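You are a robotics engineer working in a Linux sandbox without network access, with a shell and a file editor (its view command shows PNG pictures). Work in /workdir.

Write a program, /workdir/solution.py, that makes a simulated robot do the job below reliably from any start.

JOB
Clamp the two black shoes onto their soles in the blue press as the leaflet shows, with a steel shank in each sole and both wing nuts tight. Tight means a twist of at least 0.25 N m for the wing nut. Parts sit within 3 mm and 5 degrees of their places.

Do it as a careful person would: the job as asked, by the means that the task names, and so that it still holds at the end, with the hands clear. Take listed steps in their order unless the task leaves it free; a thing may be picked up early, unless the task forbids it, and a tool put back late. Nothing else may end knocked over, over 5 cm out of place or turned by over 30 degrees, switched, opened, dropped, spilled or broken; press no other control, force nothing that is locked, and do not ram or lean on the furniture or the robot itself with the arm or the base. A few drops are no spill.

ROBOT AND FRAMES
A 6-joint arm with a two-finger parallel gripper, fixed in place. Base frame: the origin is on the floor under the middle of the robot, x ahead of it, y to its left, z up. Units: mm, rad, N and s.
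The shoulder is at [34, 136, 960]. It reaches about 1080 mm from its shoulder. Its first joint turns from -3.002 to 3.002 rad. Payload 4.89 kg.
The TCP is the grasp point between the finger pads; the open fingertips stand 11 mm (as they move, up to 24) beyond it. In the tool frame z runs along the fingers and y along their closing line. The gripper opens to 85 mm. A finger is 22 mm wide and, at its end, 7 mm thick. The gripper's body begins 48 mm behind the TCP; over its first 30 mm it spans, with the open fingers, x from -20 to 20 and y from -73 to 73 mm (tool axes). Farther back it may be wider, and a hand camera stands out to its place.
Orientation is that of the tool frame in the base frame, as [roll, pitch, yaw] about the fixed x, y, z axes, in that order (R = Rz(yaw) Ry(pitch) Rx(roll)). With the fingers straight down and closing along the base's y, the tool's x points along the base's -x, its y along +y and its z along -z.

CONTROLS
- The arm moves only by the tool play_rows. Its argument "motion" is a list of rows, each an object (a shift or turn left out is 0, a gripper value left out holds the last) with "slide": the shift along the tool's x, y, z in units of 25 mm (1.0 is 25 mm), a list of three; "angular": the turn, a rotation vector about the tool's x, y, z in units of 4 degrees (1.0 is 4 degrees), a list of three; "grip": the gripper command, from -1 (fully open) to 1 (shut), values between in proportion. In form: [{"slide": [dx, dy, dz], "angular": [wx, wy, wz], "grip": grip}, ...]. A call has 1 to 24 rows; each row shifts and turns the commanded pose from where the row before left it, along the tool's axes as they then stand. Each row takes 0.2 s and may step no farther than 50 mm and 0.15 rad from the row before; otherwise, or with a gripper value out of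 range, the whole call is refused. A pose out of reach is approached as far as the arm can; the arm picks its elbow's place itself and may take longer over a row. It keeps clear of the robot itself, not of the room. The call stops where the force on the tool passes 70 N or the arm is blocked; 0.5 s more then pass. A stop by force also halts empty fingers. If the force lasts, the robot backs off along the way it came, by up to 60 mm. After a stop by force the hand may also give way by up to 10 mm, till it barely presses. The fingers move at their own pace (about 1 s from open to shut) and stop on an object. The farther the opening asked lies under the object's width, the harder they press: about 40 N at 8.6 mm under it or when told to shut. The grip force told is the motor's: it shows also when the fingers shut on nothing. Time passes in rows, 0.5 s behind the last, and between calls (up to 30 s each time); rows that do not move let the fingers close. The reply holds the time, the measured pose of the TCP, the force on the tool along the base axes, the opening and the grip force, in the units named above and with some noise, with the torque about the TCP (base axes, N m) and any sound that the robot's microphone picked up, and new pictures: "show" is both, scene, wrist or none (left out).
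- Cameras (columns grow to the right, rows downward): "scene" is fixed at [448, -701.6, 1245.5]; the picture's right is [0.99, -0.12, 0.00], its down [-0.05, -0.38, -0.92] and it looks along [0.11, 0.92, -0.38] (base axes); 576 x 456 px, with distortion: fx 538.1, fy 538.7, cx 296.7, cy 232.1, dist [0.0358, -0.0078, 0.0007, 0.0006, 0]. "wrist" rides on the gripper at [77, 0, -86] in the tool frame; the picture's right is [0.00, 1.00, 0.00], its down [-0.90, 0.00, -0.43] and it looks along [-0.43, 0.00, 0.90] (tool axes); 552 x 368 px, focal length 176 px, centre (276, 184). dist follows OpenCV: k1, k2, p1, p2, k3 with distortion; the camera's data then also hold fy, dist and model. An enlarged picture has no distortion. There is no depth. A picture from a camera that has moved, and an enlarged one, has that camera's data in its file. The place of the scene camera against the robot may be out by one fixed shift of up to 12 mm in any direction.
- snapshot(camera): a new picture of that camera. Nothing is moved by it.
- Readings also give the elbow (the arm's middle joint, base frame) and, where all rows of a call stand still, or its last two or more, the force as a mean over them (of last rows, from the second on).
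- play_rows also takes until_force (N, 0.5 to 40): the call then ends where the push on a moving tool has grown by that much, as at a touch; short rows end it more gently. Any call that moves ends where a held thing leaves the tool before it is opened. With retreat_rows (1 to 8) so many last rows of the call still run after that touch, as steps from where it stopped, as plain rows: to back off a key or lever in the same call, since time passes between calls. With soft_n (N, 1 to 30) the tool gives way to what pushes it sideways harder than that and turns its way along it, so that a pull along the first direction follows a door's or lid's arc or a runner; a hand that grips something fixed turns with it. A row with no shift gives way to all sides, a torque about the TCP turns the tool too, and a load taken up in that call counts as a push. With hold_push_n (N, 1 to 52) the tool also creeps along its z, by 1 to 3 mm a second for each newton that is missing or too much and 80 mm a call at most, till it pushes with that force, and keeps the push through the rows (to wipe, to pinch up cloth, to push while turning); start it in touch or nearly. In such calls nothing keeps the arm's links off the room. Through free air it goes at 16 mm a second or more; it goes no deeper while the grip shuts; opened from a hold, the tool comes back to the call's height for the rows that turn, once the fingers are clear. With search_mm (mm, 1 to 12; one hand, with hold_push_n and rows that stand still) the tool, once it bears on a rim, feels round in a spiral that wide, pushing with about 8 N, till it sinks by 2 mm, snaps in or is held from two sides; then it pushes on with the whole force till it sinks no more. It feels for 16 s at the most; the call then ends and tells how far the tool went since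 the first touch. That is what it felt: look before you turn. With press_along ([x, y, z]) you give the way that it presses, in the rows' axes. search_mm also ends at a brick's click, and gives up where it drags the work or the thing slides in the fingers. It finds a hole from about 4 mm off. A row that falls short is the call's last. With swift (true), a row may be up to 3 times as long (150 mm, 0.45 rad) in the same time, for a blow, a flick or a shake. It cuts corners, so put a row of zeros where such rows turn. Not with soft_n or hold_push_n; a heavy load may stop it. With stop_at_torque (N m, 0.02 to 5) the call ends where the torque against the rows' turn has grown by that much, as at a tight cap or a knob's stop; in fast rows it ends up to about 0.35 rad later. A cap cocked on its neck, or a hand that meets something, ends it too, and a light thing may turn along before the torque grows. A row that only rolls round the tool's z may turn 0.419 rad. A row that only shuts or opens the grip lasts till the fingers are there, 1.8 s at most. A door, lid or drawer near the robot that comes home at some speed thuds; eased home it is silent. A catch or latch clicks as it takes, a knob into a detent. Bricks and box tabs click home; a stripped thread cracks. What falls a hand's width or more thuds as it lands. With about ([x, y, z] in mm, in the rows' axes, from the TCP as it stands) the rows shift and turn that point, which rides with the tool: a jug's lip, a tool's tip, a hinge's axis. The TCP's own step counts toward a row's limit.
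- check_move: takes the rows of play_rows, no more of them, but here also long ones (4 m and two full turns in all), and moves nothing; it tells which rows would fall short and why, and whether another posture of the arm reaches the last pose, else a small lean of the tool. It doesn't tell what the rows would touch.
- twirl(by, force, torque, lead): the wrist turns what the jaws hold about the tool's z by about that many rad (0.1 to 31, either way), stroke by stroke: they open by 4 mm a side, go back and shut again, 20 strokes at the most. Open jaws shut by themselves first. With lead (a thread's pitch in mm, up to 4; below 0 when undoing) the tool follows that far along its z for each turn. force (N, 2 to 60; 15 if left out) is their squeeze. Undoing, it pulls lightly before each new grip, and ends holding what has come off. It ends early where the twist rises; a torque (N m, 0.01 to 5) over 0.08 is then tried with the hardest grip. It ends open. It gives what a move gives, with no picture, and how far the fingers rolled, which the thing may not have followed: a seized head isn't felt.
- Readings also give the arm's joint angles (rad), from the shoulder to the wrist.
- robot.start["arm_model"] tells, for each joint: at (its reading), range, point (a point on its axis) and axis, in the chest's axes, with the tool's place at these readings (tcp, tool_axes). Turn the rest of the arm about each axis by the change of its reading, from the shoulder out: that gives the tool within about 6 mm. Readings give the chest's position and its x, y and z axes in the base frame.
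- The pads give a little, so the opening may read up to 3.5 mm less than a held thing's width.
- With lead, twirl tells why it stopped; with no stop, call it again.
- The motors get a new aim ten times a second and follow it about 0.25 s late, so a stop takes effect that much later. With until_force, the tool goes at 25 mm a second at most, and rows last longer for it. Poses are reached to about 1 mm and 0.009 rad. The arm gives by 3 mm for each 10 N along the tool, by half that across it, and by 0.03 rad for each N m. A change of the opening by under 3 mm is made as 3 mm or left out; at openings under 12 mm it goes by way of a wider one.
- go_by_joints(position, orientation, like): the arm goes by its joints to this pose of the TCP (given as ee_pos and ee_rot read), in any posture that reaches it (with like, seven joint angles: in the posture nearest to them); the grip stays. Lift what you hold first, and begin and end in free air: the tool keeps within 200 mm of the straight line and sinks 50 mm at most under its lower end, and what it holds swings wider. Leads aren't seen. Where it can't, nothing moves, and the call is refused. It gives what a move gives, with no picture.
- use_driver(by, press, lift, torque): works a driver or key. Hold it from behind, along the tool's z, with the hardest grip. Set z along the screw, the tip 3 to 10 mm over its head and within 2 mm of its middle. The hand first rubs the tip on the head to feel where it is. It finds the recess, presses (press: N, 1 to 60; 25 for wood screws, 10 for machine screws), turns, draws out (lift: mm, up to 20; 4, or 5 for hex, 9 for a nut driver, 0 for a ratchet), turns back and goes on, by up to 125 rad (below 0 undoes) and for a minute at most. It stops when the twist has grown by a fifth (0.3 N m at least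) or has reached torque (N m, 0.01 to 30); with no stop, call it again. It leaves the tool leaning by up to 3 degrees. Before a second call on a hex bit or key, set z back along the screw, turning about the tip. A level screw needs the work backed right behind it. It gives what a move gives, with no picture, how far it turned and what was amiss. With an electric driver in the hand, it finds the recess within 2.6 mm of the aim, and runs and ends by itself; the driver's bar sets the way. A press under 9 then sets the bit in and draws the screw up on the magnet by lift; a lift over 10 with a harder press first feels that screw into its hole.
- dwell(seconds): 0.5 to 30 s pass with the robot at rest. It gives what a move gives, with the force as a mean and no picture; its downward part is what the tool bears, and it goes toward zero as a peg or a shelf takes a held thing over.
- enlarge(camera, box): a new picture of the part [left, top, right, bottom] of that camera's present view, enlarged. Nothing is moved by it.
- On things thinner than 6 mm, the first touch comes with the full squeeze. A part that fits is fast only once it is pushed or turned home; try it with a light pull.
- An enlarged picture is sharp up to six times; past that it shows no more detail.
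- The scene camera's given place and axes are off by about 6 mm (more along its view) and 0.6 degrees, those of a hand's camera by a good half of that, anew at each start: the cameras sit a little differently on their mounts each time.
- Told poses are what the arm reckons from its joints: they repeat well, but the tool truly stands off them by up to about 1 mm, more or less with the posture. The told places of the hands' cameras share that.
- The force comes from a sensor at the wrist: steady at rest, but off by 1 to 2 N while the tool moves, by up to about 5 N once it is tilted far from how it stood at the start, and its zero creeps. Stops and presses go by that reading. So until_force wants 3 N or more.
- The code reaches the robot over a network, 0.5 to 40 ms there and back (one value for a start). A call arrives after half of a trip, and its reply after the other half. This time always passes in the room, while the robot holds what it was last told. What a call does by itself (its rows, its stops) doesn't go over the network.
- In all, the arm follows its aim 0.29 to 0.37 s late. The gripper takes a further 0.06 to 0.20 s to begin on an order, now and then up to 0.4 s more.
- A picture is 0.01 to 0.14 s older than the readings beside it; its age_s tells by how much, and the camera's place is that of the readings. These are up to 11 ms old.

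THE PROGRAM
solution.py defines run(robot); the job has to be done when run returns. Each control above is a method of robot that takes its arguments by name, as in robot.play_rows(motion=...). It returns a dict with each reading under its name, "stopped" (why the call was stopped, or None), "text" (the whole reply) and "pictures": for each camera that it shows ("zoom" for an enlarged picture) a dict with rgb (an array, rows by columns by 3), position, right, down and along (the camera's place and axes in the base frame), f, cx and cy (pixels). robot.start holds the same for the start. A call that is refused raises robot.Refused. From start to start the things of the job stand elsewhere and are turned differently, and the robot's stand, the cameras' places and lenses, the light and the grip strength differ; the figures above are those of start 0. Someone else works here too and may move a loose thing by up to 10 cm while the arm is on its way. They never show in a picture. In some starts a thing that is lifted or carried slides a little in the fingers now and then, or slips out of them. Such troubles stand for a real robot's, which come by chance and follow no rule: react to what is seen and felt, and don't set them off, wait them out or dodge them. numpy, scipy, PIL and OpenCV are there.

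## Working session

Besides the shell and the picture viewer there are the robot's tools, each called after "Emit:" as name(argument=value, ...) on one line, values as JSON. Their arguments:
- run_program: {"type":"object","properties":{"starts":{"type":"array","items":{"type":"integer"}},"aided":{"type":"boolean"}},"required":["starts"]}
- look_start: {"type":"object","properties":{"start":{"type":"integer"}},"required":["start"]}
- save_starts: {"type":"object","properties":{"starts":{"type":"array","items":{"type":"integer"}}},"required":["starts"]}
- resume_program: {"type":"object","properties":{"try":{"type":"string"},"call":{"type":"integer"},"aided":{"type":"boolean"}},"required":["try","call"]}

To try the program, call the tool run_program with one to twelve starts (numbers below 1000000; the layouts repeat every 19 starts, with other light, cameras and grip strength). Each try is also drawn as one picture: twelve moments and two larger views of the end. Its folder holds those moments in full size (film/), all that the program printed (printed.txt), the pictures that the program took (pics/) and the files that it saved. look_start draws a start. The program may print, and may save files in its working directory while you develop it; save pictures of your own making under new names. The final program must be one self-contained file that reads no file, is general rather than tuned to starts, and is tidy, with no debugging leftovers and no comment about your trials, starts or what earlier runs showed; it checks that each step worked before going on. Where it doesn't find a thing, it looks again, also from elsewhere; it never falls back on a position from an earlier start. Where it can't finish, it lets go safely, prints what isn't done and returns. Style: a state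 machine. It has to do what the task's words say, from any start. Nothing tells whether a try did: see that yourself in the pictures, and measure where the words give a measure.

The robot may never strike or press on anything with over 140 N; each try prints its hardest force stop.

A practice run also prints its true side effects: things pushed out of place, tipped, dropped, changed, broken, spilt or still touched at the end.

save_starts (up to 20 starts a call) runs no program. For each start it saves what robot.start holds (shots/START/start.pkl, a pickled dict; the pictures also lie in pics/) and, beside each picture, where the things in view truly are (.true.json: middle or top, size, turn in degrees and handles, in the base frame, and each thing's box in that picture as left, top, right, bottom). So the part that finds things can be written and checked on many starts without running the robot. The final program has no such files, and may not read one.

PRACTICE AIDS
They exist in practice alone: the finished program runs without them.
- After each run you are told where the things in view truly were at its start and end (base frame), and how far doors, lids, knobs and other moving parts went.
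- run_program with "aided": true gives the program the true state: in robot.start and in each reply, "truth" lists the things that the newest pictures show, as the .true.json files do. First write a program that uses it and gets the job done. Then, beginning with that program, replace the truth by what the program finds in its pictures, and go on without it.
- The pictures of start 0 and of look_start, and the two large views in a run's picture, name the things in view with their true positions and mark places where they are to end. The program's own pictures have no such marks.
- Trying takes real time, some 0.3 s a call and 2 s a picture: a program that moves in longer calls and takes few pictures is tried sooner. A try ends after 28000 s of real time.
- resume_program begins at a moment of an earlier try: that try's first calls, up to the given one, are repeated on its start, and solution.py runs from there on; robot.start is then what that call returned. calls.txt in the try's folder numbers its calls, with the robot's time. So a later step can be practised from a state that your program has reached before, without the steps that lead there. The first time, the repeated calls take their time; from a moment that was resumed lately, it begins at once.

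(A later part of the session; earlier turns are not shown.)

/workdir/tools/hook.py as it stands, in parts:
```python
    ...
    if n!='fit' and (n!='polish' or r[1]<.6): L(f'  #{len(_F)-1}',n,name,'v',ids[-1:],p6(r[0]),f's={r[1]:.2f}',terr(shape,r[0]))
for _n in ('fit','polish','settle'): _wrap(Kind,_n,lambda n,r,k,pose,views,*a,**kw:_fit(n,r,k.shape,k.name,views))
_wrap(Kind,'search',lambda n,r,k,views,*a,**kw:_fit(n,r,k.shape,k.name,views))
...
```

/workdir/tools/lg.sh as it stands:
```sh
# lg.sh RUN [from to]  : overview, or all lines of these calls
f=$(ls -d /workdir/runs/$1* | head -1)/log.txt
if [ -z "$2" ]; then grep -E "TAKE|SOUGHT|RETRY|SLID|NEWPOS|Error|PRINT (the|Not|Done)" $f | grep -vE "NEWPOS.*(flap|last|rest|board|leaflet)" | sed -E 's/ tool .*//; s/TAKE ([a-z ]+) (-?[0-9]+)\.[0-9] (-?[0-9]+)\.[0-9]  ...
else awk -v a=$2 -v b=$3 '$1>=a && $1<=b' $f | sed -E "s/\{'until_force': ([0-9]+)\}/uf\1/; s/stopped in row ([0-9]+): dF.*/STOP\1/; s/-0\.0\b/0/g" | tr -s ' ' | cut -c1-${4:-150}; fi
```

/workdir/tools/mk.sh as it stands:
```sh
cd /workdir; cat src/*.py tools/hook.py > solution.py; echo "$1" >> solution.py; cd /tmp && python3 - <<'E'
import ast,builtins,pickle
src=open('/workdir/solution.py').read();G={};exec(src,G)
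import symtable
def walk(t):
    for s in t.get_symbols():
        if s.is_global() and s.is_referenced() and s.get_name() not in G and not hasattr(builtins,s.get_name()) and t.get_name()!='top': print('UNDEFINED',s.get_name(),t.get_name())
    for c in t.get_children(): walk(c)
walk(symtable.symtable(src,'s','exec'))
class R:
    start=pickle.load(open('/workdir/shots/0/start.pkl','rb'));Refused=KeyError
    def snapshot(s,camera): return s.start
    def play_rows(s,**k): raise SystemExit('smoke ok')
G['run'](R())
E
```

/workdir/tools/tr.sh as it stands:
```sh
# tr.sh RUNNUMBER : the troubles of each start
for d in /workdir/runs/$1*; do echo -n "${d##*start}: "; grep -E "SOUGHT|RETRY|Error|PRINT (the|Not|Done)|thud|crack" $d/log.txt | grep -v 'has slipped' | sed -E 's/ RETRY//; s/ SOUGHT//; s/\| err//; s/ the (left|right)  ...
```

Emit:
run_program(starts=[200,201,202,203,204,205,206,207], aided=true)

```text
start 200: the program ran to its end; ended at 50 s after 36 calls; force stops 0; side effects: none; picture: runs/028_start200/film.png
truly, at the start (base frame, mm): left gum cup sole middle [341.0, 687.0, 746.0], turned 45.0 degrees; left black shoe without sole middle [264.0, 764.0, 777.0], turned 48.0 degrees; press saddle middle [160.0, 846.0, 752.0], turned -143.0 degrees; steel shank middle [130.0, 666.0, 759.0], turned -45.0 degrees; press washer middle [190.0, 606.0, 759.0], turned -45.0 degrees; right gum cup sole middle [705.0, 323.0, 746.0], turned 45.0 degrees; right black shoe without sole middle [793.0, 262.0, 777.0], turned 45.0 degrees; press saddle middle [873.0, 182.0, 756.0], turned -31.0 degrees; steel shank middle [583.0, 192.0, 759.0], turned -47.0 degrees; press washer middle [640.0, 130.0, 759.0], turned -47.0 degrees; press beam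 middle [349.0, 580.0, 749.0], turned 45.0 degrees; wing nut middle [309.0, 664.0, 757.0], turned -18.0 degrees; wing nut middle [538.0, 267.0, 751.0], turned -43.0 degrees; right hardware board middle [628.0, 143.0, 752.0], turned -47.0 degrees; near heel flap of the upper middle [853.0, -42.0, 806.0], turned to -0.0 degrees (shut 110.0, open 0.0); far heel flap of the upper middle [898.0, 3.0, 806.0], turned to -0.0 degrees (shut 110.0, open 0.0)
truly, at the end (base frame, mm): left gum cup sole middle [341.0, 687.0, 746.0], turned 45.0 degrees; left black shoe without sole middle [264.0, 764.0, 777.0], turned 48.0 degrees; press saddle middle [160.0, 846.0, 752.0], turned -143.0 degrees; steel shank middle [130.0, 666.0, 759.0], turned -45.0 degrees; press washer middle [190.0, 606.0, 759.0], turned -45.0 degrees; right gum cup sole middle [705.0, 323.0, 746.0], turned 45.0 degrees; right black shoe without sole middle [793.0, 262.0, 777.0], turned 45.0 degrees; press saddle middle [873.0, 182.0, 756.0], turned -31.0 degrees; steel shank middle [583.0, 192.0, 759.0], turned -47.0 degrees; press washer middle [640.0, 130.0, 759.0], turned -47.0 degrees; press beam middle [349.0, 580.0, 749.0], turned 45.0 degrees; wing nut middle [309.0, 664.0, 757.0], turned -18.0 degrees; wing nut middle [538.0, 267.0, 751.0], turned -43.0 degrees; left saddle rest middle [184.0, 799.0, 766.0], turned 45.0 degrees; left hardware board middle [177.0, 619.0, 752.0], turned -45.0 degrees
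truly, parts that move: near heel flap of the upper turns from 110 (shut) to 0 (open) degrees: -0 at the start, -0 to -0 on the way, -0 at the end; far heel flap of the upper turns from 110 (shut) to 0 (open) degrees: -0 at the start, -0 to -0 on the way, -0 at the end; heel end flap of the upper turns from 110 (shut) to 0 (open) degrees: -0 at the start, -0 to -0 on the way, -0 at the end
4 ed')
       ^^^^^^^^^^^^^^^^^^^^
TypeError: '>=' not supported between instances of 'str' and 'int'

start 201: the program ran to its end; ended at 96 s after 48 calls; force stops 0; side effects: none; picture: runs/028_start201/film.png
truly, at the start (base frame, mm): left gum cup sole middle [341.0, 617.0, 746.0], turned 45.0 degrees; left black shoe without sole middle [266.0, 691.0, 777.0], turned 45.0 degrees; press saddle middle [163.0, 751.0, 777.0], turned 65.0 degrees; steel shank middle [130.0, 595.0, 759.0], turned -45.0 degrees; press washer middle [190.0, 536.0, 759.0], turned -45.0 degrees; right gum cup sole middle [705.0, 253.0, 746.0], turned 45.0 degrees; right black shoe without sole middle [779.0, 179.0, 777.0], turned 44.0 degrees; press saddle middle [806.0, 37.0, 759.0], turned 139.0 degrees; steel shank middle [572.0, 139.0, 759.0], turned -49.0 degrees; press washer middle [627.0, 75.0, 759.0], turned -49.0 degrees; press beam middle [342.0, 500.0, 749.0], turned 46.0 degrees; wing nut middle [206.0, 483.0, 759.0], turned 80.0 degrees; wing nut middle [501.0, 200.0, 751.0], turned -5.0 degrees; left hardware board middle [177.0, 548.0, 752.0], turned -45.0 degrees; leaflet middle [638.0, 550.0, 873.0], turned -45.0 degrees
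truly, at the end (base frame, mm): left gum cup sole middle [341.0, 617.0, 746.0], turned 45.0 degrees; left black shoe without sole middle [266.0, 691.0, 777.0], turned 45.0 degrees; press saddle middle [163.0, 751.0, 777.0], turned 65.0 degrees; steel shank middle [130.0, 595.0, 759.0], turned -45.0 degrees; press washer middle [190.0, 536.0, 759.0], turned -45.0 degrees; right gum cup sole middle [705.0, 253.0, 746.0], turned 45.0 degrees; right black shoe without sole middle [779.0, 179.0, 777.0], turned 44.0 degrees; press saddle middle [806.0, 37.0, 759.0], turned 139.0 degrees; steel shank middle [572.0, 139.0, 759.0], turned -49.0 degrees; press washer middle [627.0, 75.0, 759.0], turned -49.0 degrees; press beam middle [342.0, 500.0, 749.0], turned 46.0 degrees; wing nut middle [206.0, 483.0, 759.0], turned 80.0 degrees; wing nut middle [501.0, 200.0, 751.0], turned -5.0 degrees; left saddle rest middle [164.0, 752.0, 766.0], turned 65.0 degrees; left hardware board middle [177.0, 548.0, 752.0], turned -45.0 degrees; leaflet middle [638.0, 550.0, 873.0], turned -45.0 degrees
truly, parts that move: far heel flap of the upper turns from 110 (shut) to 0 (open) degrees: -0 at the start, -0 to -0 on the way, -0 at the end; near heel flap of the upper turns from 110 (shut) to 0 (open) degrees: -0 at the start, -0 to -0 on the way, -0 at the end; heel end flap of the upper turns from 110 (shut) to 0 (open) degrees: -0 at the start, -0 to -0 on the way, -0 at the end
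4 ed')
       ^^^^^^^^^^^^^^^^^^^^
TypeError: '>=' not supported between instances of 'str' and 'int'

start 202: the program ran to its end; ended at 50 s after 36 calls; force stops 0; side effects: none; picture: runs/028_start202/film.png
truly, at the start (base frame, mm): left gum cup sole middle [412.0, 617.0, 746.0], turned 45.0 degrees; left black shoe without sole middle [337.0, 700.0, 777.0], turned 48.0 degrees; press saddle middle [268.0, 751.0, 777.0], turned 47.0 degrees; steel shank middle [202.0, 592.0, 759.0], turned -51.0 degrees; press washer middle [256.0, 527.0, 759.0], turned -51.0 degrees; right gum cup sole middle [776.0, 253.0, 746.0], turned 45.0 degrees; right black shoe without sole middle [889.0, 213.0, 777.0], turned 43.0 degrees; press saddle middle [912.0, 69.0, 777.0], turned 51.0 degrees; steel shank middle [632.0, 147.0, 759.0], turned -45.0 degrees; press washer middle [691.0, 87.0, 759.0], turned -45.0 degrees; press beam middle [420.0, 509.0, 749.0], turned 45.0 degrees; wing nut middle [393.0, 624.0, 757.0], turned -166.0 degrees; wing nut middle [818.0, 299.0, 757.0], turned -154.0 degrees; left hardware board middle [244.0, 541.0, 752.0], turned -51.0 degrees; leaflet middle [709.0, 550.0, 873.0], turned -45.0 degrees
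truly, at the end (base frame, mm): left gum cup sole middle [412.0, 617.0, 746.0], turned 45.0 degrees; left black shoe without sole middle [337.0, 700.0, 777.0], turned 48.0 degrees; press saddle middle [268.0, 751.0, 777.0], turned 47.0 degrees; steel shank middle [202.0, 592.0, 759.0], turned -51.0 degrees; press washer middle [256.0, 527.0, 759.0], turned -51.0 degrees; right gum cup sole middle [776.0, 253.0, 746.0], turned 45.0 degrees; right black shoe without sole middle [889.0, 213.0, 777.0], turned 43.0 degrees; press saddle middle [912.0, 69.0, 777.0], turned 51.0 degrees; steel shank middle [632.0, 147.0, 759.0], turned -45.0 degrees; press washer middle [691.0, 87.0, 759.0], turned -45.0 degrees; press beam middle [420.0, 509.0, 749.0], turned 45.0 degrees; wing nut middle [393.0, 624.0, 757.0], turned -166.0 degrees; wing nut middle [818.0, 299.0, 757.0], turned -154.0 degrees; left saddle rest middle [269.0, 752.0, 766.0], turned 47.0 degrees; left hardware board middle [244.0, 541.0, 752.0], turned -51.0 degrees
truly, parts that move: heel end flap of the upper turns from 110 (shut) to 0 (open) degrees: -0 at the start, -0 to -0 on the way, -0 at the end; far heel flap of the upper turns from 110 (shut) to 0 (open) degrees: -0 at the start, -0 to -0 on the way, -0 at the end
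4 ed')
       ^^^^^^^^^^^^^^^^^^^^
TypeError: '>=' not supported between instances of 'str' and 'int'

start 203: the program ran to its end; ended at 50 s after 36 calls; force stops 0; side effects: none; picture: runs/028_start203/film.png
truly, at the start (base frame, mm): left gum cup sole middle [376.0, 652.0, 746.0], turned 45.0 degrees; left black shoe without sole middle [352.0, 777.0, 777.0], turned 41.0 degrees; press saddle middle [188.0, 792.0, 756.0], turned -134.0 degrees; steel shank middle [145.0, 620.0, 759.0], turned -43.0 degrees; press washer middle [206.0, 562.0, 759.0], turned -43.0 degrees; right gum cup sole middle [748.0, 288.0, 746.0], turned 44.0 degrees; right black shoe without sole middle [868.0, 261.0, 777.0], turned 44.0 degrees; press saddle middle [876.0, 115.0, 777.0], turned 57.0 degrees; steel shank middle [601.0, 178.0, 759.0], turned -48.0 degrees; press washer middle [657.0, 116.0, 759.0], turned -48.0 degrees; press beam middle [384.0, 545.0, 749.0], turned 45.0 degrees; wing nut middle [354.0, 651.0, 757.0], turned 18.0 degrees; wing nut middle [622.0, 257.0, 751.0], turned -21.0 degrees
truly, at the end (base frame, mm): left gum cup sole middle [376.0, 652.0, 746.0], turned 45.0 degrees; left black shoe without sole middle [352.0, 777.0, 777.0], turned 41.0 degrees; press saddle middle [188.0, 792.0, 756.0], turned -134.0 degrees; steel shank middle [145.0, 620.0, 759.0], turned -43.0 degrees; press washer middle [206.0, 562.0, 759.0], turned -43.0 degrees; right gum cup sole middle [748.0, 288.0, 746.0], turned 44.0 degrees; right black shoe without sole middle [868.0, 261.0, 777.0], turned 44.0 degrees; press saddle middle [876.0, 115.0, 777.0], turned 57.0 degrees; steel shank middle [601.0, 178.0, 759.0], turned -48.0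 degrees; press washer middle [657.0, 116.0, 759.0], turned -48.0 degrees; press beam middle [384.0, 545.0, 749.0], turned 45.0 degrees; wing nut middle [354.0, 651.0, 757.0], turned 18.0 degrees; wing nut middle [622.0, 257.0, 751.0], turned -21.0 degrees; left saddle rest middle [219.0, 764.0, 766.0], turned 45.0 degrees; left hardware board middle [193.0, 574.0, 752.0], turned -43.0 degrees
truly, parts that move: heel end flap of the upper turns from 110 (shut) to 0 (open) degrees: -0 at the start, -0 to -0 on the way, -0 at the end; far heel flap of the upper turns from 110 (shut) to 0 (open) degrees: -0 at the start, -0 to -0 on the way, -0 at the end
4 ed')
       ^^^^^^^^^^^^^^^^^^^^
TypeError: '>=' not supported between instances of 'str' and 'int'

start 204: the program ran to its end; ended at 48 s after 36 calls; force stops 0; side effects: none; picture: runs/028_start204/film.png
truly, at the start (base frame, mm): left gum cup sole middle [266.0, 694.0, 746.0], turned 46.0 degrees; left black shoe without sole middle [223.0, 797.0, 777.0], turned 44.0 degrees; press saddle middle [40.0, 792.0, 777.0], turned 44.0 degrees; steel shank middle [37.0, 665.0, 759.0], turned -38.0 degrees; press washer middle [103.0, 614.0, 759.0], turned -38.0 degrees; right gum cup sole middle [634.0, 323.0, 746.0], turned 45.0 degrees; right black shoe without sole middle [719.0, 257.0, 777.0], turned 46.0 degrees; press saddle middle [836.0, 186.0, 756.0], turned -125.0 degrees; steel shank middle [509.0, 191.0, 759.0], turned -47.0 degrees; press washer middle [567.0, 130.0, 759.0], turned -47.0 degrees; press beam middle [278.0, 580.0, 749.0], turned 45.0 degrees; wing nut middle [276.0, 714.0, 757.0], turned 123.0 degrees; wing nut middle [504.0, 300.0, 751.0], turned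 134.0 degrees; left hardware board middle [89.0, 625.0, 752.0], turned -38.0 degrees; leaflet middle [567.0, 620.0, 873.0], turned -45.0 degrees
truly, at the end (base frame, mm): left gum cup sole middle [266.0, 694.0, 746.0], turned 46.0 degrees; left black shoe without sole middle [223.0, 797.0, 777.0], turned 44.0 degrees; press saddle middle [40.0, 792.0, 777.0], turned 44.0 degrees; steel shank middle [37.0, 665.0, 759.0], turned -38.0 degrees; press washer middle [103.0, 614.0, 759.0], turned -38.0 degrees; right gum cup sole middle [634.0, 323.0, 746.0], turned 45.0 degrees; right black shoe without sole middle [719.0, 257.0, 777.0], turned 46.0 degrees; press saddle middle [836.0, 186.0, 756.0], turned -125.0 degrees; steel shank middle [509.0, 191.0, 759.0], turned -47.0 degrees; press washer middle [567.0, 130.0, 759.0], turned -47.0 degrees; press beam middle [278.0, 580.0, 749.0], turned 45.0 degrees; wing nut middle [276.0, 714.0, 757.0], turned 123.0 degrees; wing nut middle [504.0, 300.0, 751.0], turned 134.0 degrees; left saddle rest middle [41.0, 793.0, 766.0], turned 44.0 degrees; left hardware board middle [89.0, 625.0, 752.0], turned -38.0 degrees
truly, parts that move: heel end flap of the upper turns from 110 (shut) to 0 (open) degrees: -0 at the start, -0 to -0 on the way, -0 at the end; far heel flap of the upper turns from 110 (shut) to 0 (open) degrees: -0 at the start, -0 to -0 on the way, -0 at the end
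4 ed')
       ^^^^^^^^^^^^^^^^^^^^
TypeError: '>=' not supported between instances of 'str' and 'int'

start 205: the program ran to its end; ended at 49 s after 36 calls; force stops 0; side effects: none; picture: runs/028_start205/film.png
truly, at the start (base frame, mm): left gum cup sole middle [363.0, 642.0, 746.0], turned 45.0 degrees; left black shoe without sole middle [322.0, 744.0, 777.0], turned 44.0 degrees; press saddle middle [294.0, 834.0, 777.0], turned 45.0 degrees; steel shank middle [138.0, 630.0, 759.0], turned -42.0 degrees; press washer middle [200.0, 573.0, 759.0], turned -42.0 degrees; right gum cup sole middle [744.0, 288.0, 746.0], turned 45.0 degrees; right black shoe without sole middle [815.0, 213.0, 777.0], turned 45.0 degrees; press saddle middle [978.0, 197.0, 756.0], turned -139.0 degrees; steel shank middle [587.0, 211.0, 759.0], turned -47.0 degrees; press washer middle [644.0, 150.0, 759.0], turned -47.0 degrees; press beam middle [384.0, 545.0, 749.0], turned 45.0 degrees; wing nut middle [172.0, 726.0, 751.0], turned -157.0 degrees; wing nut middle [736.0, 301.0, 758.0], turned 129.0 degrees; right hardware board middle [632.0, 163.0, 752.0], turned -47.0 degrees
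truly, at the end (base frame, mm): left gum cup sole middle [363.0, 642.0, 746.0], turned 45.0 degrees; left black shoe without sole middle [322.0, 744.0, 777.0], turned 44.0 degrees; press saddle middle [294.0, 834.0, 777.0], turned 45.0 degrees; steel shank middle [138.0, 630.0, 759.0], turned -42.0 degrees; press washer middle [200.0, 573.0, 759.0], turned -42.0 degrees; right gum cup sole middle [744.0, 288.0, 746.0], turned 45.0 degrees; right black shoe without sole middle [815.0, 213.0, 777.0], turned 45.0 degrees; press saddle middle [978.0, 197.0, 756.0], turned -139.0 degrees; steel shank middle [587.0, 211.0, 759.0], turned -47.0 degrees; press washer middle [644.0, 150.0, 759.0], turned -47.0 degrees; press beam middle [384.0, 545.0, 749.0], turned 45.0 degrees; wing nut middle [172.0, 726.0, 751.0], turned -157.0 degrees; wing nut middle [736.0, 301.0, 758.0], turned 129.0 degrees; left saddle rest middle [295.0, 834.0, 766.0], turned 45.0 degrees; left hardware board middle [186.0, 585.0, 752.0], turned -42.0 degrees
truly, parts that move: heel end flap of the upper turns from 110 (shut) to 0 (open) degrees: -0 at the start, -0 to -0 on the way, -0 at the end; far heel flap of the upper turns from 110 (shut) to 0 (open) degrees: -0 at the start, -0 to -0 on the way, -0 at the end
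4 ed')
       ^^^^^^^^^^^^^^^^^^^^
TypeError: '>=' not supported between instances of 'str' and 'int'

start 206: the program ran to its end; ended at 49 s after 36 calls; force stops 0; side effects: none; picture: runs/028_start206/film.png
truly, at the start (base frame, mm): left gum cup sole middle [306.0, 581.0, 746.0], turned 45.0 degrees; left black shoe without sole middle [244.0, 678.0, 777.0], turned 44.0 degrees; press saddle middle [147.0, 751.0, 777.0], turned 53.0 degrees; steel shank middle [95.0, 560.0, 759.0], turned -45.0 degrees; press washer middle [155.0, 500.0, 759.0], turned -45.0 degrees; right gum cup sole middle [670.0, 217.0, 746.0], turned 45.0 degrees; right black shoe without sole middle [750.0, 139.0, 777.0], turned 44.0 degrees; press saddle middle [909.0, 128.0, 752.0], turned 31.0 degrees; steel shank middle [523.0, 110.0, 759.0], turned -45.0 degrees; press washer middle [583.0, 51.0, 759.0], turned -45.0 degrees; press beam middle [314.0, 474.0, 749.0], turned 45.0 degrees; wing nut middle [73.0, 512.0, 751.0], turned -57.0 degrees; wing nut middle [652.0, 137.0, 751.0], turned -135.0 degrees; right hardware board middle [570.0, 64.0, 752.0], turned -45.0 degrees; far heel flap of the upper middle [863.0, -103.0, 806.0], turned to -0.0 degrees (shut 110.0, open 0.0); right saddle rest middle [782.0, 60.0, 766.0], turned 45.0 degrees
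truly, at the end (base frame, mm): left gum cup sole middle [306.0, 581.0, 746.0], turned 45.0 degrees; left black shoe without sole middle [244.0, 678.0, 777.0], turned 44.0 degrees; press saddle middle [147.0, 751.0, 777.0], turned 53.0 degrees; steel shank middle [95.0, 560.0, 759.0], turned -45.0 degrees; press washer middle [155.0, 500.0, 759.0], turned -45.0 degrees; right gum cup sole middle [670.0, 217.0, 746.0], turned 45.0 degrees; right black shoe without sole middle [750.0, 139.0, 777.0], turned 44.0 degrees; press saddle middle [909.0, 128.0, 752.0], turned 31.0 degrees; steel shank middle [523.0, 110.0, 759.0], turned -45.0 degrees; press washer middle [583.0, 51.0, 759.0], turned -45.0 degrees; press beam middle [314.0, 474.0, 749.0], turned 45.0 degrees; wing nut middle [73.0, 512.0, 751.0], turned -57.0 degrees; wing nut middle [652.0, 137.0, 751.0], turned -135.0 degrees; left saddle rest middle [148.0, 752.0, 766.0], turned 53.0 degrees; left hardware board middle [142.0, 513.0, 752.0], turned -45.0 degrees
truly, parts that move: far heel flap of the upper turns from 110 (shut) to 0 (open) degrees: -0 at the start, -0 to -0 on the way, -0 at the end; heel end flap of the upper turns from 110 (shut) to 0 (open) degrees: -0 at the start, -0 to -0 on the way, -0 at the end
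4 ed')
       ^^^^^^^^^^^^^^^^^^^^
TypeError: '>=' not supported between instances of 'str' and 'int'

start 207: the program ran to its end; ended at 50 s after 36 calls; force stops 0; side effects: none; picture: runs/028_start207/film.png
truly, at the start (base frame, mm): left gum cup sole middle [225.0, 661.0, 746.0], turned 46.0 degrees; left black shoe without sole middle [190.0, 768.0, 777.0], turned 45.0 degrees; press saddle middle [93.0, 824.0, 777.0], turned 32.0 degrees; steel shank middle [7.0, 635.0, 759.0], turned -49.0 degrees; press washer middle [62.0, 572.0, 759.0], turned -49.0 degrees; right gum cup sole middle [599.0, 288.0, 746.0], turned 45.0 degrees; right black shoe without sole middle [673.0, 209.0, 777.0], turned 44.0 degrees; press saddle middle [719.0, 94.0, 777.0], turned 40.0 degrees; steel shank middle [451.0, 179.0, 759.0], turned -44.0 degrees; press washer middle [511.0, 121.0, 759.0], turned -44.0 degrees; press beam middle [243.0, 545.0, 749.0], turned 45.0 degrees; wing nut middle [-60.0, 719.0, 751.0], turned 75.0 degrees; wing nut middle [630.0, 299.0, 757.0], turned -148.0 degrees; leaflet middle [532.0, 585.0, 873.0], turned -45.0 degrees; left hardware board middle [50.0, 585.0, 752.0], turned -49.0 degrees
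truly, at the end (base frame, mm): left gum cup sole middle [225.0, 661.0, 746.0], turned 46.0 degrees; left black shoe without sole middle [190.0, 768.0, 777.0], turned 45.0 degrees; press saddle middle [93.0, 824.0, 777.0], turned 32.0 degrees; steel shank middle [7.0, 635.0, 759.0], turned -49.0 degrees; press washer middle [62.0, 572.0, 759.0], turned -49.0 degrees; right gum cup sole middle [599.0, 288.0, 746.0], turned 45.0 degrees; right black shoe without sole middle [673.0, 209.0, 777.0], turned 44.0 degrees; press saddle middle [719.0, 94.0, 777.0], turned 40.0 degrees; steel shank middle [451.0, 179.0, 759.0], turned -44.0 degrees; press washer middle [511.0, 121.0, 759.0], turned -44.0 degrees; press beam middle [243.0, 545.0, 749.0], turned 45.0 degrees; wing nut middle [-60.0, 719.0, 751.0], turned 75.0 degrees; wing nut middle [630.0, 299.0, 757.0], turned -148.0 degrees; left saddle rest middle [93.0, 825.0, 766.0], turned 32.0 degrees; left hardware board middle [50.0, 585.0, 752.0], turned -49.0 degrees
truly, parts that move: heel end flap of the upper turns from 110 (shut) to 0 (open) degrees: -0 at the start, -0 to -0 on the way, -0 at the end; far heel flap of the upper turns from 110 (shut) to 0 (open) degrees: -0 at the start, -0 to -0 on the way, -0 at the end
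4 ed')
       ^^^^^^^^^^^^^^^^^^^^
TypeError: '>=' not supported between instances of 'str' and 'int'
```

```bash
cd /workdir && sed -i "s/^for _n in ('fit','polish','settle'): _wrap(Kind,_n,/for _nm in ('fit','polish','settle'): _wrap(Kind,_nm,/" tools/hook.py && bash tools/mk.sh "DRILL+=[(11,2),(12,2),(4,1),(5,1)]"; rm -rf runs/028*/pics
```

```text
UNDEFINED _rng _travel
UNDEFINED _rng callsmoke ok
```

Emit:
run_program(starts=[200,201,205], aided=true)

```text
start 200: the program ran to its end; ended at 1453 s after 557 calls; force stops 0; side effects: none; picture: runs/029_start200/film.png
truly, at the start (base frame, mm): left gum cup sole middle [341.0, 687.0, 746.0], turned 45.0 degrees; left black shoe without sole middle [264.0, 764.0, 777.0], turned 48.0 degrees; press saddle middle [160.0, 846.0, 752.0], turned -143.0 degrees; steel shank middle [130.0, 666.0, 759.0], turned -45.0 degrees; press washer middle [190.0, 606.0, 759.0], turned -45.0 degrees; right gum cup sole middle [705.0, 323.0, 746.0], turned 45.0 degrees; right black shoe without sole middle [793.0, 262.0, 777.0], turned 45.0 degrees; press saddle middle [873.0, 182.0, 756.0], turned -31.0 degrees; steel shank middle [583.0, 192.0, 759.0], turned -47.0 degrees; press washer middle [640.0, 130.0, 759.0], turned -47.0 degrees; press beam middle [349.0, 580.0, 749.0], turned 45.0 degrees; wing nut middle [309.0, 664.0, 757.0], turned -18.0 degrees; wing nut middle [538.0, 267.0, 751.0], turned -43.0 degrees; right hardware board middle [628.0, 143.0, 752.0], turned -47.0 degrees; near heel flap of the upper middle [853.0, -42.0, 806.0], turned to -0.0 degrees (shut 110.0, open 0.0); far heel flap of the upper middle [898.0, 3.0, 806.0], turned to -0.0 degrees (shut 110.0, open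 0.0)
truly, at the end (base frame, mm): left gum cup sole middle [341.0, 687.0, 746.0], turned 45.0 degrees; left black shoe without sole middle [264.0, 764.0, 777.0], turned 48.0 degrees; press saddle middle [160.0, 846.0, 752.0], turned -143.0 degrees; steel shank middle [130.0, 666.0, 759.0], turned -45.0 degrees; press washer middle [190.0, 606.0, 759.0], turned -45.0 degrees; right gum cup sole middle [705.0, 323.0, 746.0], turned 45.0 degrees; right black shoe without sole middle [793.0, 262.0, 777.0], turned 45.0 degrees; press saddle middle [873.0, 182.0, 756.0], turned -31.0 degrees; steel shank middle [583.0, 192.0, 759.0], turned -47.0 degrees; press washer middle [640.0, 130.0, 759.0], turned -47.0 degrees; press beam middle [349.0, 580.0, 749.0], turned 45.0 degrees; wing nut middle [585.0, 358.0, 752.0], turned -78.0 degrees; wing nut middle [534.0, 261.0, 751.0], turned 46.0 degrees; right saddle rest middle [817.0, 166.0, 766.0], turned 45.0 degrees; heel end flap of the upper middle [844.0, 11.0, 804.0], turned to -0.0 degrees (shut 110.0, open 0.0); far heel flap of the upper middle [898.0, 3.0, 806.0], turned to -0.0 degrees (shut 110.0, open 0.0)
truly, parts that move: near heel flap of the upper turns from 110 (shut) to 0 (open) degrees: -0 at the start, -0 to -0 on the way, -0 at the end; far heel flap of the upper turns from 110 (shut) to 0 (open) degrees: -0 at the start, -0 to -0 on the way, -0 at the end; heel end flap of the upper turns from 110 (shut) to 0 (open) degrees: -0 at the start, -0 to -0 on the way, -0 at the end
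35 Not done: the right shoe is not in place; the left shoe is not in place; the right wing nut is not i

start 201: the program ran to its end; ended at 2563 s after 1157 calls; force stops 0; side effects: none; picture: runs/029_start201/film.png
truly, at the start (base frame, mm): left gum cup sole middle [341.0, 617.0, 746.0], turned 45.0 degrees; left black shoe without sole middle [266.0, 691.0, 777.0], turned 45.0 degrees; press saddle middle [163.0, 751.0, 777.0], turned 65.0 degrees; steel shank middle [130.0, 595.0, 759.0], turned -45.0 degrees; press washer middle [190.0, 536.0, 759.0], turned -45.0 degrees; right gum cup sole middle [705.0, 253.0, 746.0], turned 45.0 degrees; right black shoe without sole middle [779.0, 179.0, 777.0], turned 44.0 degrees; press saddle middle [806.0, 37.0, 759.0], turned 139.0 degrees; steel shank middle [572.0, 139.0, 759.0], turned -49.0 degrees; press washer middle [627.0, 75.0, 759.0], turned -49.0 degrees; press beam middle [342.0, 500.0, 749.0], turned 46.0 degrees; wing nut middle [206.0, 483.0, 759.0], turned 80.0 degrees; wing nut middle [501.0, 200.0, 751.0], turned -5.0 degrees; left hardware board middle [177.0, 548.0, 752.0], turned -45.0 degrees; leaflet middle [638.0, 550.0, 873.0], turned -45.0 degrees
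truly, at the end (base frame, mm): left gum cup sole middle [341.0, 617.0, 746.0], turned 45.0 degrees; left black shoe without sole middle [240.0, 765.0, 803.0], turned -135.0 degrees; press saddle middle [126.0, 747.0, 756.0], turned 69.0 degrees; steel shank middle [130.0, 595.0, 759.0], turned -46.0 degrees; press washer middle [190.0, 536.0, 759.0], turned -45.0 degrees; right gum cup sole middle [705.0, 253.0, 746.0], turned 45.0 degrees; right black shoe without sole middle [816.0, 220.0, 777.0], turned 45.0 degrees; press saddle middle [806.0, 37.0, 759.0], turned 139.0 degrees; steel shank middle [572.0, 139.0, 759.0], turned -49.0 degrees; press washer middle [627.0, 75.0, 759.0], turned -49.0 degrees; press beam middle [342.0, 500.0, 749.0], turned 46.0 degrees; wing nut middle [65.0, 655.0, 751.0], turned -138.0 degrees; wing nut middle [629.0, 303.0, 751.0], turned -113.0 degrees; leaflet middle [638.0, 550.0, 873.0], turned -45.0 degrees; right saddle rest middle [817.0, 95.0, 766.0], turned 45.0 degrees; right hardware board middle [615.0, 89.0, 752.0], turned -49.0 degrees
truly, parts that move: far heel flap of the upper turns from 110 (shut) to 0 (open) degrees: -0 at the start, -0 to -0 on the way, -0 at the end; near heel flap of the upper turns from 110 (shut) to 0 (open) degrees: -0 at the start, -0 to -0 on the way, -0 at the end; heel end flap of the upper turns from 110 (shut) to 0 (open) degrees: -0 at the start, -0 to -0 on the way, -0 at the end
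26 Not done: the right shoe is not in place; the left shoe is not in place; the right wing nut is not i

start 205: the program ran to its end; ended at 1267 s after 534 calls; force stops 0; side effects: none; picture: runs/029_start205/film.png
truly, at the start (base frame, mm): left gum cup sole middle [363.0, 642.0, 746.0], turned 45.0 degrees; left black shoe without sole middle [322.0, 744.0, 777.0], turned 44.0 degrees; press saddle middle [294.0, 834.0, 777.0], turned 45.0 degrees; steel shank middle [138.0, 630.0, 759.0], turned -42.0 degrees; press washer middle [200.0, 573.0, 759.0], turned -42.0 degrees; right gum cup sole middle [744.0, 288.0, 746.0], turned 45.0 degrees; right black shoe without sole middle [815.0, 213.0, 777.0], turned 45.0 degrees; press saddle middle [978.0, 197.0, 756.0], turned -139.0 degrees; steel shank middle [587.0, 211.0, 759.0], turned -47.0 degrees; press washer middle [644.0, 150.0, 759.0], turned -47.0 degrees; press beam middle [384.0, 545.0, 749.0], turned 45.0 degrees; wing nut middle [172.0, 726.0, 751.0], turned -157.0 degrees; wing nut middle [736.0, 301.0, 758.0], turned 129.0 degrees; right hardware board middle [632.0, 163.0, 752.0], turned -47.0 degrees
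truly, at the end (base frame, mm): left gum cup sole middle [363.0, 642.0, 746.0], turned 45.0 degrees; press saddle middle [294.0, 834.0, 777.0], turned 45.0 degrees; press washer middle [200.0, 573.0, 759.0], turned -42.0 degrees; right gum cup sole middle [744.0, 288.0, 746.0], turned 45.0 degrees; right black shoe without sole middle [815.0, 213.0, 777.0], turned 45.0 degrees; press saddle middle [978.0, 197.0, 756.0], turned -139.0 degrees; steel shank middle [587.0, 211.0, 759.0], turned -47.0 degrees; press washer middle [644.0, 150.0, 759.0], turned -47.0 degrees; press beam middle [384.0, 545.0, 749.0], turned 45.0 degrees; wing nut middle [641.0, 295.0, 751.0], turned 46.0 degrees; right saddle rest middle [852.0, 130.0, 766.0], turned 45.0 degrees; heel end flap of the upper middle [880.0, -24.0, 804.0], turned to -0.0 degrees (shut 110.0, open 0.0); far heel flap of the upper middle [934.0, -32.0, 806.0], turned to -0.0 degrees (shut 110.0, open 0.0); drilled beech last middle [1043.0, -33.0, 795.0], turned -45.0 degrees; near heel flap of the upper middle [889.0, -78.0, 806.0], turned to -0.0 degrees (shut 110.0, open 0.0); far waist flap of the upper middle [995.0, -84.0, 806.0], turned to -0.0 degrees (shut 110.0, open 0.0)
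truly, parts that move: heel end flap of the upper turns from 110 (shut) to 0 (open) degrees: -0 at the start, -0 to -0 on the way, -0 at the end; far heel flap of the upper turns from 110 (shut) to 0 (open) degrees: -0 at the start, -0 to -0 on the way, -0 at the end; near heel flap of the upper turns from 110 (shut) to 0 (open) degrees: -0 at the start, -0 to -0 on the way, -0 at the end; far waist flap of the upper turns from 110 (shut) to 0 (open) degrees: -0 at the start, -0 to -0 on the way, -0 at the end
30 Not done: the right shoe is not in place; the left shoe is not in place; the right wing nut is not i
```

```bash
cd /workdir; bash tools/tr.sh 029 | cut -c1-2600
```

```text
200:  77 thud; 93 wing nut [-53 -67 157] true ([-56, -75, 33], 0) found 0 [-0.1 -0.3 0.1] 0.4 ;149 wing nut [ 54 -160 100] true ([58, -179, 11], 0) found 0 [ 0. -0.4 0.1] -0.1 ;181 wing nut [ 59 -178 0] true ([58, -179, 11], 0) found 0 [ 0.2 -0.5 -0.2] -0.3 ;181 drill (11, 2) passed 3;198 thud;214 wing nut [ 31 -157 124] true ([4, -148, 12], 78) found 78 [ 0.8 0.3 -0.8] -0.2 ;214 wing nut cannot be taken as it lies;228 wing nut [ 14 -153 9] true ([4, -148, 12], 78) found 79 [ 0.9 0.3 -0.5] -0.3 ;228 wing nut cannot be taken as it lies;242 wing nut [ 14 -153 10] true ([4, -148, 12], 78) found 79 [0.5 0.2 0.1] -0.2 ;242 wing nut cannot be taken as it lies;256 wing nut [ 13 -153 10] true ([4, -148, 12], 78) found 79 [0.6 0.2 0.3] -0.1 ;256 wing nut cannot be taken as it lies;270 wing nut [ 14 -153 11] true ([4, -148, 12], 78) found 79 [ 0.8 0.1 -0.6] -0.2 ;270 wing nut cannot be taken as it lies;284 wing nut [ 14 -153 10] true ([4, -148, 12], 78) found 79 [ 0.8 0.4 -1. ] -0.2 ;284 wing nut cannot be taken as it lies;298 wing nut [ 14 -153 9] true ([4, -148, 12], 78) found 79 [ 0.8 0.4 -0.4]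 0.2 ;298 wing nut cannot be taken as it lies;312 wing nut [ 14 -153 10] true ([4, -148, 12], 78) found 79 [ 0.7 0.2 -0.8] -0.1 ;312 wing nut cannot be taken as it lies;326 wing nut [ 14 -153 9] true ([4, -148, 12], 78) found 79 [ 0.9 0.1 -0.4] -0.3 ;326 drill (12, 2) FAILED 1;328 shoe cannot be taken as it lies;342 shoe [ 64 368 1] true ([63, 366, 37], 0) found 1 [0.7 0.9 0.7] -0.2 ;342 shoe cannot be taken as it lies;356 shoe [ 64 368 1] true ([63, 366, 37], 0) found 1 [0.7 0.6 1.2] -0.3 ;356 shoe cannot be taken as it lies;370 shoe [ 64 368 1] true ([63, 366, 37], 0) found 1 [0.8 0.7 0.9] -0.1 ;370 shoe cannot be taken as it lies;384 shoe [ 64 368 1] true ([63, 366, 37], 0) found 1 [0.7 1.1 0.8] -0.1 ;384 shoe cannot be taken as it lies;398 shoe [ 64 368 1] true ([63, 366, 37], 0) found 1 [0.9 0.6 0.6] -0.2 ;398 shoe cannot be taken as it lies;412 shoe [ 64 368 0] true ([63, 366, 37], 0) found 1 [0.8 0.9 0.2] -0.2 ;412 shoe cannot be taken as it lies;426 shoe [ 64 368 0] true ([63, 366, 37], 0) found 1 [0.7 0.6 0.9] -0.2 ;426 shoe cannot be taken as it lies;440 shoe [ 64 367 1] true ([63, 366, 37], 0) found 1 [0.8 0.8 0.2] -0.2 ;440 drill (4, 1) FAILED 0;442 shoe cannot be taken as it lies;456 shoe [ 83 -364 0] true ([83, -363, 37], 0) found 0 [ 0.6 -0.5 -0.1] -0.3 ;456 shoe cannot be taken as it lies;470 shoe [ 83 -364 0] true ([83, -363, 37], 0) found 0 [ 0.7 -0.6 -0.1] -0.3 ;470 shoe cannot be taken as it lies;484 shoe [ 84 -364 0] true ([83, -363, 37], 0) found 0 [
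201:  48 rest [ 47 -408 1] true ([32, -449, 27], 0) NOT FOUND; 79 wing nut [-89 209 89] true ([-99, 223, 20], 0) found 0 [-0.2 0.9 -0.6] -0.2 ;110 wing nut [-66 179 100] true ([-69, 230, 11], 90) found 91 [-0. 0.7 0.4] -0.2 ;150 hand cannot stand where it should;170 shoe [ 65 363 1] true ([65, 362, 38], 0) found 0 [-0.6 1. -0.9] -0.4 ;184 hand cannot stand where it should;204 shoe [ 65 364 0] true ([65, 362, 38], 0) found 0 [-0.5 1.5 -0.8] 0.5 ;218 hand cannot stand where it should;238 shoe [ 65 364 0] true ([65, 362, 38], 0) found 0 [ 0.2 0.8 -0.9] 0.4 ;252 hand cannot stand where it should;272 shoe [ 64 363 0] true ([65, 362, 38], 0) found 0 [-0.3 0.9 -0.8] 0.2 ;286 hand cannot stand where it should;306 shoe [ 65 364 0] true ([65, 363, 38], 0) found 0 [-0.7 0.5 -0.3] 0.2 ;320 hand cannot stand where it should;340 shoe [ 65 365 1] true ([65, 363, 38], 0) found 0 [-0.8 0.6 -0.5] -0.3 ;424 wing nut [ 61 -180 -1] true ([61, -181, 12], 0) found 0 [-0.6 0.6 -0.8] -0.6 ;424 drill (11, 2) passed 3;441 thud;457 wing nut [ 45 -167 103] true ([51, -174, 12], 0) found 0 [-0.1 0.9 -0.7] 0.2 ;472 thud;488 wing nut [ 40 -163 105] true ([45, -168, 12], 0) found 0 [-0.4 0.5 -1.2] -0.3 ;520 wing nut [ 46 -168 0] true ([46, -169, 12], 0) found 0 [-0.3 1.1 -1.6] -0.3 ;520 drill (12, 2) passed 3;536 hand cannot stand where it should;556 shoe [ 64 364 1] true ([65, 362, 38], 0) found 0 [-0.5 0.5 -0.7] 0.3 ;570 hand cannot stand where it should;590 shoe [ 64 363 0] true ([65, 362, 38], 0) found 0 [-0.7 0.4 -0.8] 0.2 ;604 hand cannot stand where it should;624 shoe [ 64 363 0] true ([64, 362, 38], 0) found 0 [-0.6 1.3 -0.7] 0.1 ;638 hand cannot stand where it should;658 shoe [ 63 363 0] true ([63, 362, 38], 0) found 0 [-0.4 0.7 -0.8] -0.0 ;672 hand cannot stand where it should;692 shoe [ 63 363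 0] true ([64, 362, 38], 0) found 0 [-0.5 1.4 -0.8] -0.1 ;720 shoe is not where it should be;734 shoe [100 440 0] true ([100, 440, 65], 15) found 15 [-0.8 0.2 -0.6] 0.7 ;789 shoe is not where it should be;803 shoe [100 440 0] true ([99, 432, 64], 17) found 119 [-15.2 -6.1 -20.6] 170.4 ;806 saddle is not where it should be;820 saddle [ 47 482 40] true ([5, 501, 17], 50) found 50 [-1.1 0. -0.6] 0.1 ;820 drill (4, 1) FAILED 0;1154 drill (5, 1) FAILED 0;1157 Not done: right shoe is not in place; left shoe is not in place; right wing nut is not in place;
205:  67 wing nut [-28 454 80] true ([-29, 453, 11], 0) found 0 [ 0.3 -0.3 -0.4] 0.2 ; 82 thud; 98 wing nut [-27 372 100] true ([-27, 393, 11], 0) found 0 [-0.2 -0.4 0.2] -0.1 ;130 wing nut [-27 392 0] true ([-27, 393, 11], 0) found 0 [ 0.1 -0.6 0.2] -0.2 ;130 drill (11, 2) passed 3;163 wing nut [ 38 -216 84] true ([38, -221, 16], 36) found 36 [ 0.1 -0.4 -1.4] -0.2 ;172 something is in way to wing nut;188 wing nut [ 38 -228 6] true ([38, -221, 16], 36) found 37 [-0.2 -0.3 -1.2] -0.2 ;197 something is in way to wing nut;213 wing nut [ 38 -228 6] true ([38, -221, 16], 36) found 36 [ 0.3 -0.2 -1.5] -0.3 ;271 wing nut [ -1 -180 91] true ([-1, -181, 11], 0) found 0 [ 0. 0.1 -0.3] -0.3 ;303 wing nut [ 0 -181 0] true ([-1, -182, 11], 0) found 0 [ 0.1 0.7 -0.8] -0.4 ;303 drill (12, 2) passed 3;305 shoe cannot be taken as it lies;319 shoe [ 91 362 0] true ([91, 361, 37], 0) found 0 [ 0.1 -0. 0.3] 0.3 ;319 shoe cannot be taken as it lies;333 shoe [ 91 362 0] true ([91, 361, 37], 0) found 0 [-0.1 -0.2 0. ] 0.3 ;333 shoe cannot be taken as it lies;347 shoe [ 91 362 0] true ([91, 361, 37], 0) found 0 [-0. -0.1 0.3] 0.3 ;347 shoe cannot be taken as it lies;361 shoe [ 91 362 0] true ([91, 361, 37], 0) found 0 [-0.1 -0. 0.4] 0.3 ;361 shoe cannot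 be taken as it lies;375 shoe [ 91 362 0] true ([91, 361, 37], 0) found 0 [-0.1 -0.2 0.3] 0.4 ;375 shoe cannot be taken as it lies;389 shoe [ 91 362 0] true ([91, 361, 37], 0) found 0 [-0.1 -0.2 0.5] 0.4 ;389 shoe cannot be taken as it lies;403 shoe [ 91 362 0] true ([91, 361, 37], 0) found 1 [ 0. -0.3 -0. ] 0.3 ;403 shoe cannot be taken as it lies;417 shoe [ 91 362 0] true ([91, 361, 37], 0) found 0 [ 0. -0.2 0.4] 0.4 ;417 drill (4, 1) FAILED 0;419 shoe cannot be taken as it lies;433 shoe [ 64 -364 0] true ([64, -363, 37], 0) found 0 [ 0.4 -0.3 -0.3] -0.0 ;433 shoe cannot be taken as it lies;447 shoe [ 64 -364 -1] true ([64, -363, 37], 0) found 0 [ 0.3 -0.3 0.5] -0.1 ;447 shoe cannot be taken as it lies;461 shoe [ 64 -364 0] true ([64, -363, 37], 0) found 0 [ 0.4 -0.3 -0.3] -0.1 ;461 shoe cannot be taken as it lies;475 shoe [ 64 -364 -1] true ([64, -363, 37], 0) found 0 [ 0.2 -0.2 -0.1] -0.1 ;475 shoe cannot be taken as it lies;489 shoe [ 64 -364 0] true ([64, -363, 37], 0) found 0 [ 0. -0.4 0.1] -0.0 ;489 shoe cannot be taken as it lies;503 shoe [ 64 -364 0] true ([64, -363, 37], 0) found 0 [ 0.1 -0.4 0.5] -0.1 ;503 shoe cannot be taken as it lies;517 shoe [ 64 -364 0] true ([64, -363, 37], 0) found 0 [ 0.2 -0.3 0.1] -0.1 ;517 shoe cannot be taken as it lies;531 shoe [ 64 -364 0] true ([64, -363, 37], 0) found 0 [ 0.1 -0.4 0.3]
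```

```bash
cd /workdir && bash tools/lg.sh 029_start201 36 48 130 | grep -E "search (rest|saddle)"; bash tools/lg.sh 029_start201 110 152 130 | grep -E "TAKE|PLACE|RETRY|held|NEWPOS"; bash tools/lg.sh 029_start201 340 410 130 | grep -E "TAKE|PLACE|RETRY|held|NEWPOS|SLID";  bash tools/lg.sh 029_start201 692 720 130 | grep -E "TAKE|PLACE|RETRY|held|NEWPOS|uf"
```

```text
 36 #13 search saddle v [6] 33.7 477.7 38.6 0.6 0.3 19.5 s=0.88 | err [-0.6 0. 0.5] -0.4 tilt 0
 36 #14 search saddle v [6] -16.4 -481.0 19.0 88.5 0.3 94.5 s=0.66 | err [ 1. 0.9 -1.3] 0.6 tilt 90
 36 #15 search rest v [6] 25.8 -447.8 0.6 0.1 0.1 0.2 s=0.73 | err [ -3.9 -925.5 -0.9] -19.7 tilt 0
 36 #16 search rest v [6] 46.7 -408.0 0.9 0.0 -0.7 0 s=0.35 | err [ 16.7 -885.6 -0.5] -19.9 tilt 0
 42 #17 search rest v [8] 46.6 -407.7 3.3 -0.1 2.0 179.8 s=0.34 | err [ 8.2 40.9 1.6] 179.9 tilt 0
 48 #17 search rest v [10] None s=0.00 
110 TAKE wing nut -58.6 226.7 11.9 -91.2 2.7 70.7 tool -72.7 232.7 33.5 2.8 16.2 161.5 w 45.0 cpu 81
125 #66 held 0.64 0.4 [0.3 0.0 0.1 0 -0.4 -0.1] wing nut v [30] -58.3 226.2 40.3 -90.0 0.1 71.4 s=0.57 | err [ 0.2 0.1 -1. ] -0.5 
125 == PLACE cpu 82 0.0 320.0 6.3 -37.0 0.0 0.0 tool 0.0 311.4 31.4 0.0 -38.0 90.0
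136 TAKE shoe 64.2 364.5 1.1 0.5 0.4 0.1 tool 14.2 365.5 62.1 0.0 0.0 0.1 w 52.814479105962334 cpu 104
150 == PLACE cpu 105 60.0 440.0 0.0 0.0 0.0 180.0 tool 110.4 438.4 60.7 -0.5 -0.4 -180.0
150 RETRY the hand cannot stand where it should
150 PRINT PLACE: the hand cannot stand where it should
340 TAKE wing nut 0.1 315.7 -0.2 0.0 0.0 0.9 tool -22.6 315.3 38.5 0.0 -26.0 0.9 w 4.2 cpu 267
354 #145 held 0.42 0.3 [-0.6 0 0.6 0 -0.3 -0.1] wing nut v [84] 0.3 315.2 29.5 0.1 0 1.2 s=0.36 | err [-0.6 0.9 -2.1] -0.8 tilt 0
354 == PLACE cpu 269 -100.0 480.0 0.0 0.0 0.0 0.0 tool -122.7 480.0 38.7 0.0 -26.0 0.0
365 TAKE wing nut -117.9 -150.1 1.8 -0.3 -0.4 130.1 tool -106.3 -164.1 40.0 0.3 14.4 -49.8 w 4.2 cpu 278
379 #182 held 0.76 1.7 [1.7 0.0 -1.5 -0.1 -8.5 -0.2] wing nut v [90] -117.5 -149.9 29.9 -0.1 -0.1 130.2 s=0.72 | err [-0.3 0.9 -0.
379 == PLACE cpu 280 60.0 -180.0 0.0 0.0 0.0 0.0 tool 42.1 -180.0 38.3 0.0 14.0 180.0
392 TAKE wing nut 60.1 -180.4 -0.6 0 0 0.5 tool 60.1 -180.4 24.8 0 0 23.0 w 18.7 cpu 281
406 #219 held 0.63 0.2 [0.6 0.0 -0.7 0 0.2 -0.1] wing nut v [96] 60.1 -180.6 28.5 -0.1 0 0.3 s=0.62 | err [ 1.2 0.8 -2.1] -0.6 til
406 == PLACE cpu 283 -19.8 116.2 149.0 0.0 0.0 112.5 tool -19.8 116.2 174.4 0.0 0.0 135.0
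692 TAKE shoe 63.3 363.7 -0.1 0.3 0 -2.2 tool 49.5 367.3 58.2 0 0 -2.2 w 56.50758431968862 cpu 511
697 play uf10 49.2 367.4 82.8 0 0 -2.2 w 65.2 ff 0.1 F [1.1 0.6 0.6] M [-0.06, 0.13, 0.02] 
700 play uf6 49.3 367.7 57.8 0 0 -2.2 w 65.2 ff 0.0 F [ 0.1 0.6 -0. ] M [-0.06, -0.01, 0.02] 
706 #327 held 0.77 0.6 [-0.1 0 0.1 -0.1 -0.3 0.0] shoe v [168] 63.4 363.3 29.8 0.0 0.1 -2.4 s=0.75 | err [ 0.3 0.5 -0.9] -0.3 tilt
706 == PLACE cpu 512 100.0 440.0 0.0 0.0 0.0 180.0 tool 114.0 436.7 58.3 -0.3 0.0 180.0
708 NEWPOS press saddle [ 6.8 501. 17.2] 23 49
709 play uf7 114.2 436.4 84.1 -0.2 0.1 179.8 w 45.7 ff 34.8 F [ 0.8 0.6 -1.5] M [-0.04, -0.01, 0.04] STOP3
720 RETRY the shoe is not where it should be
```

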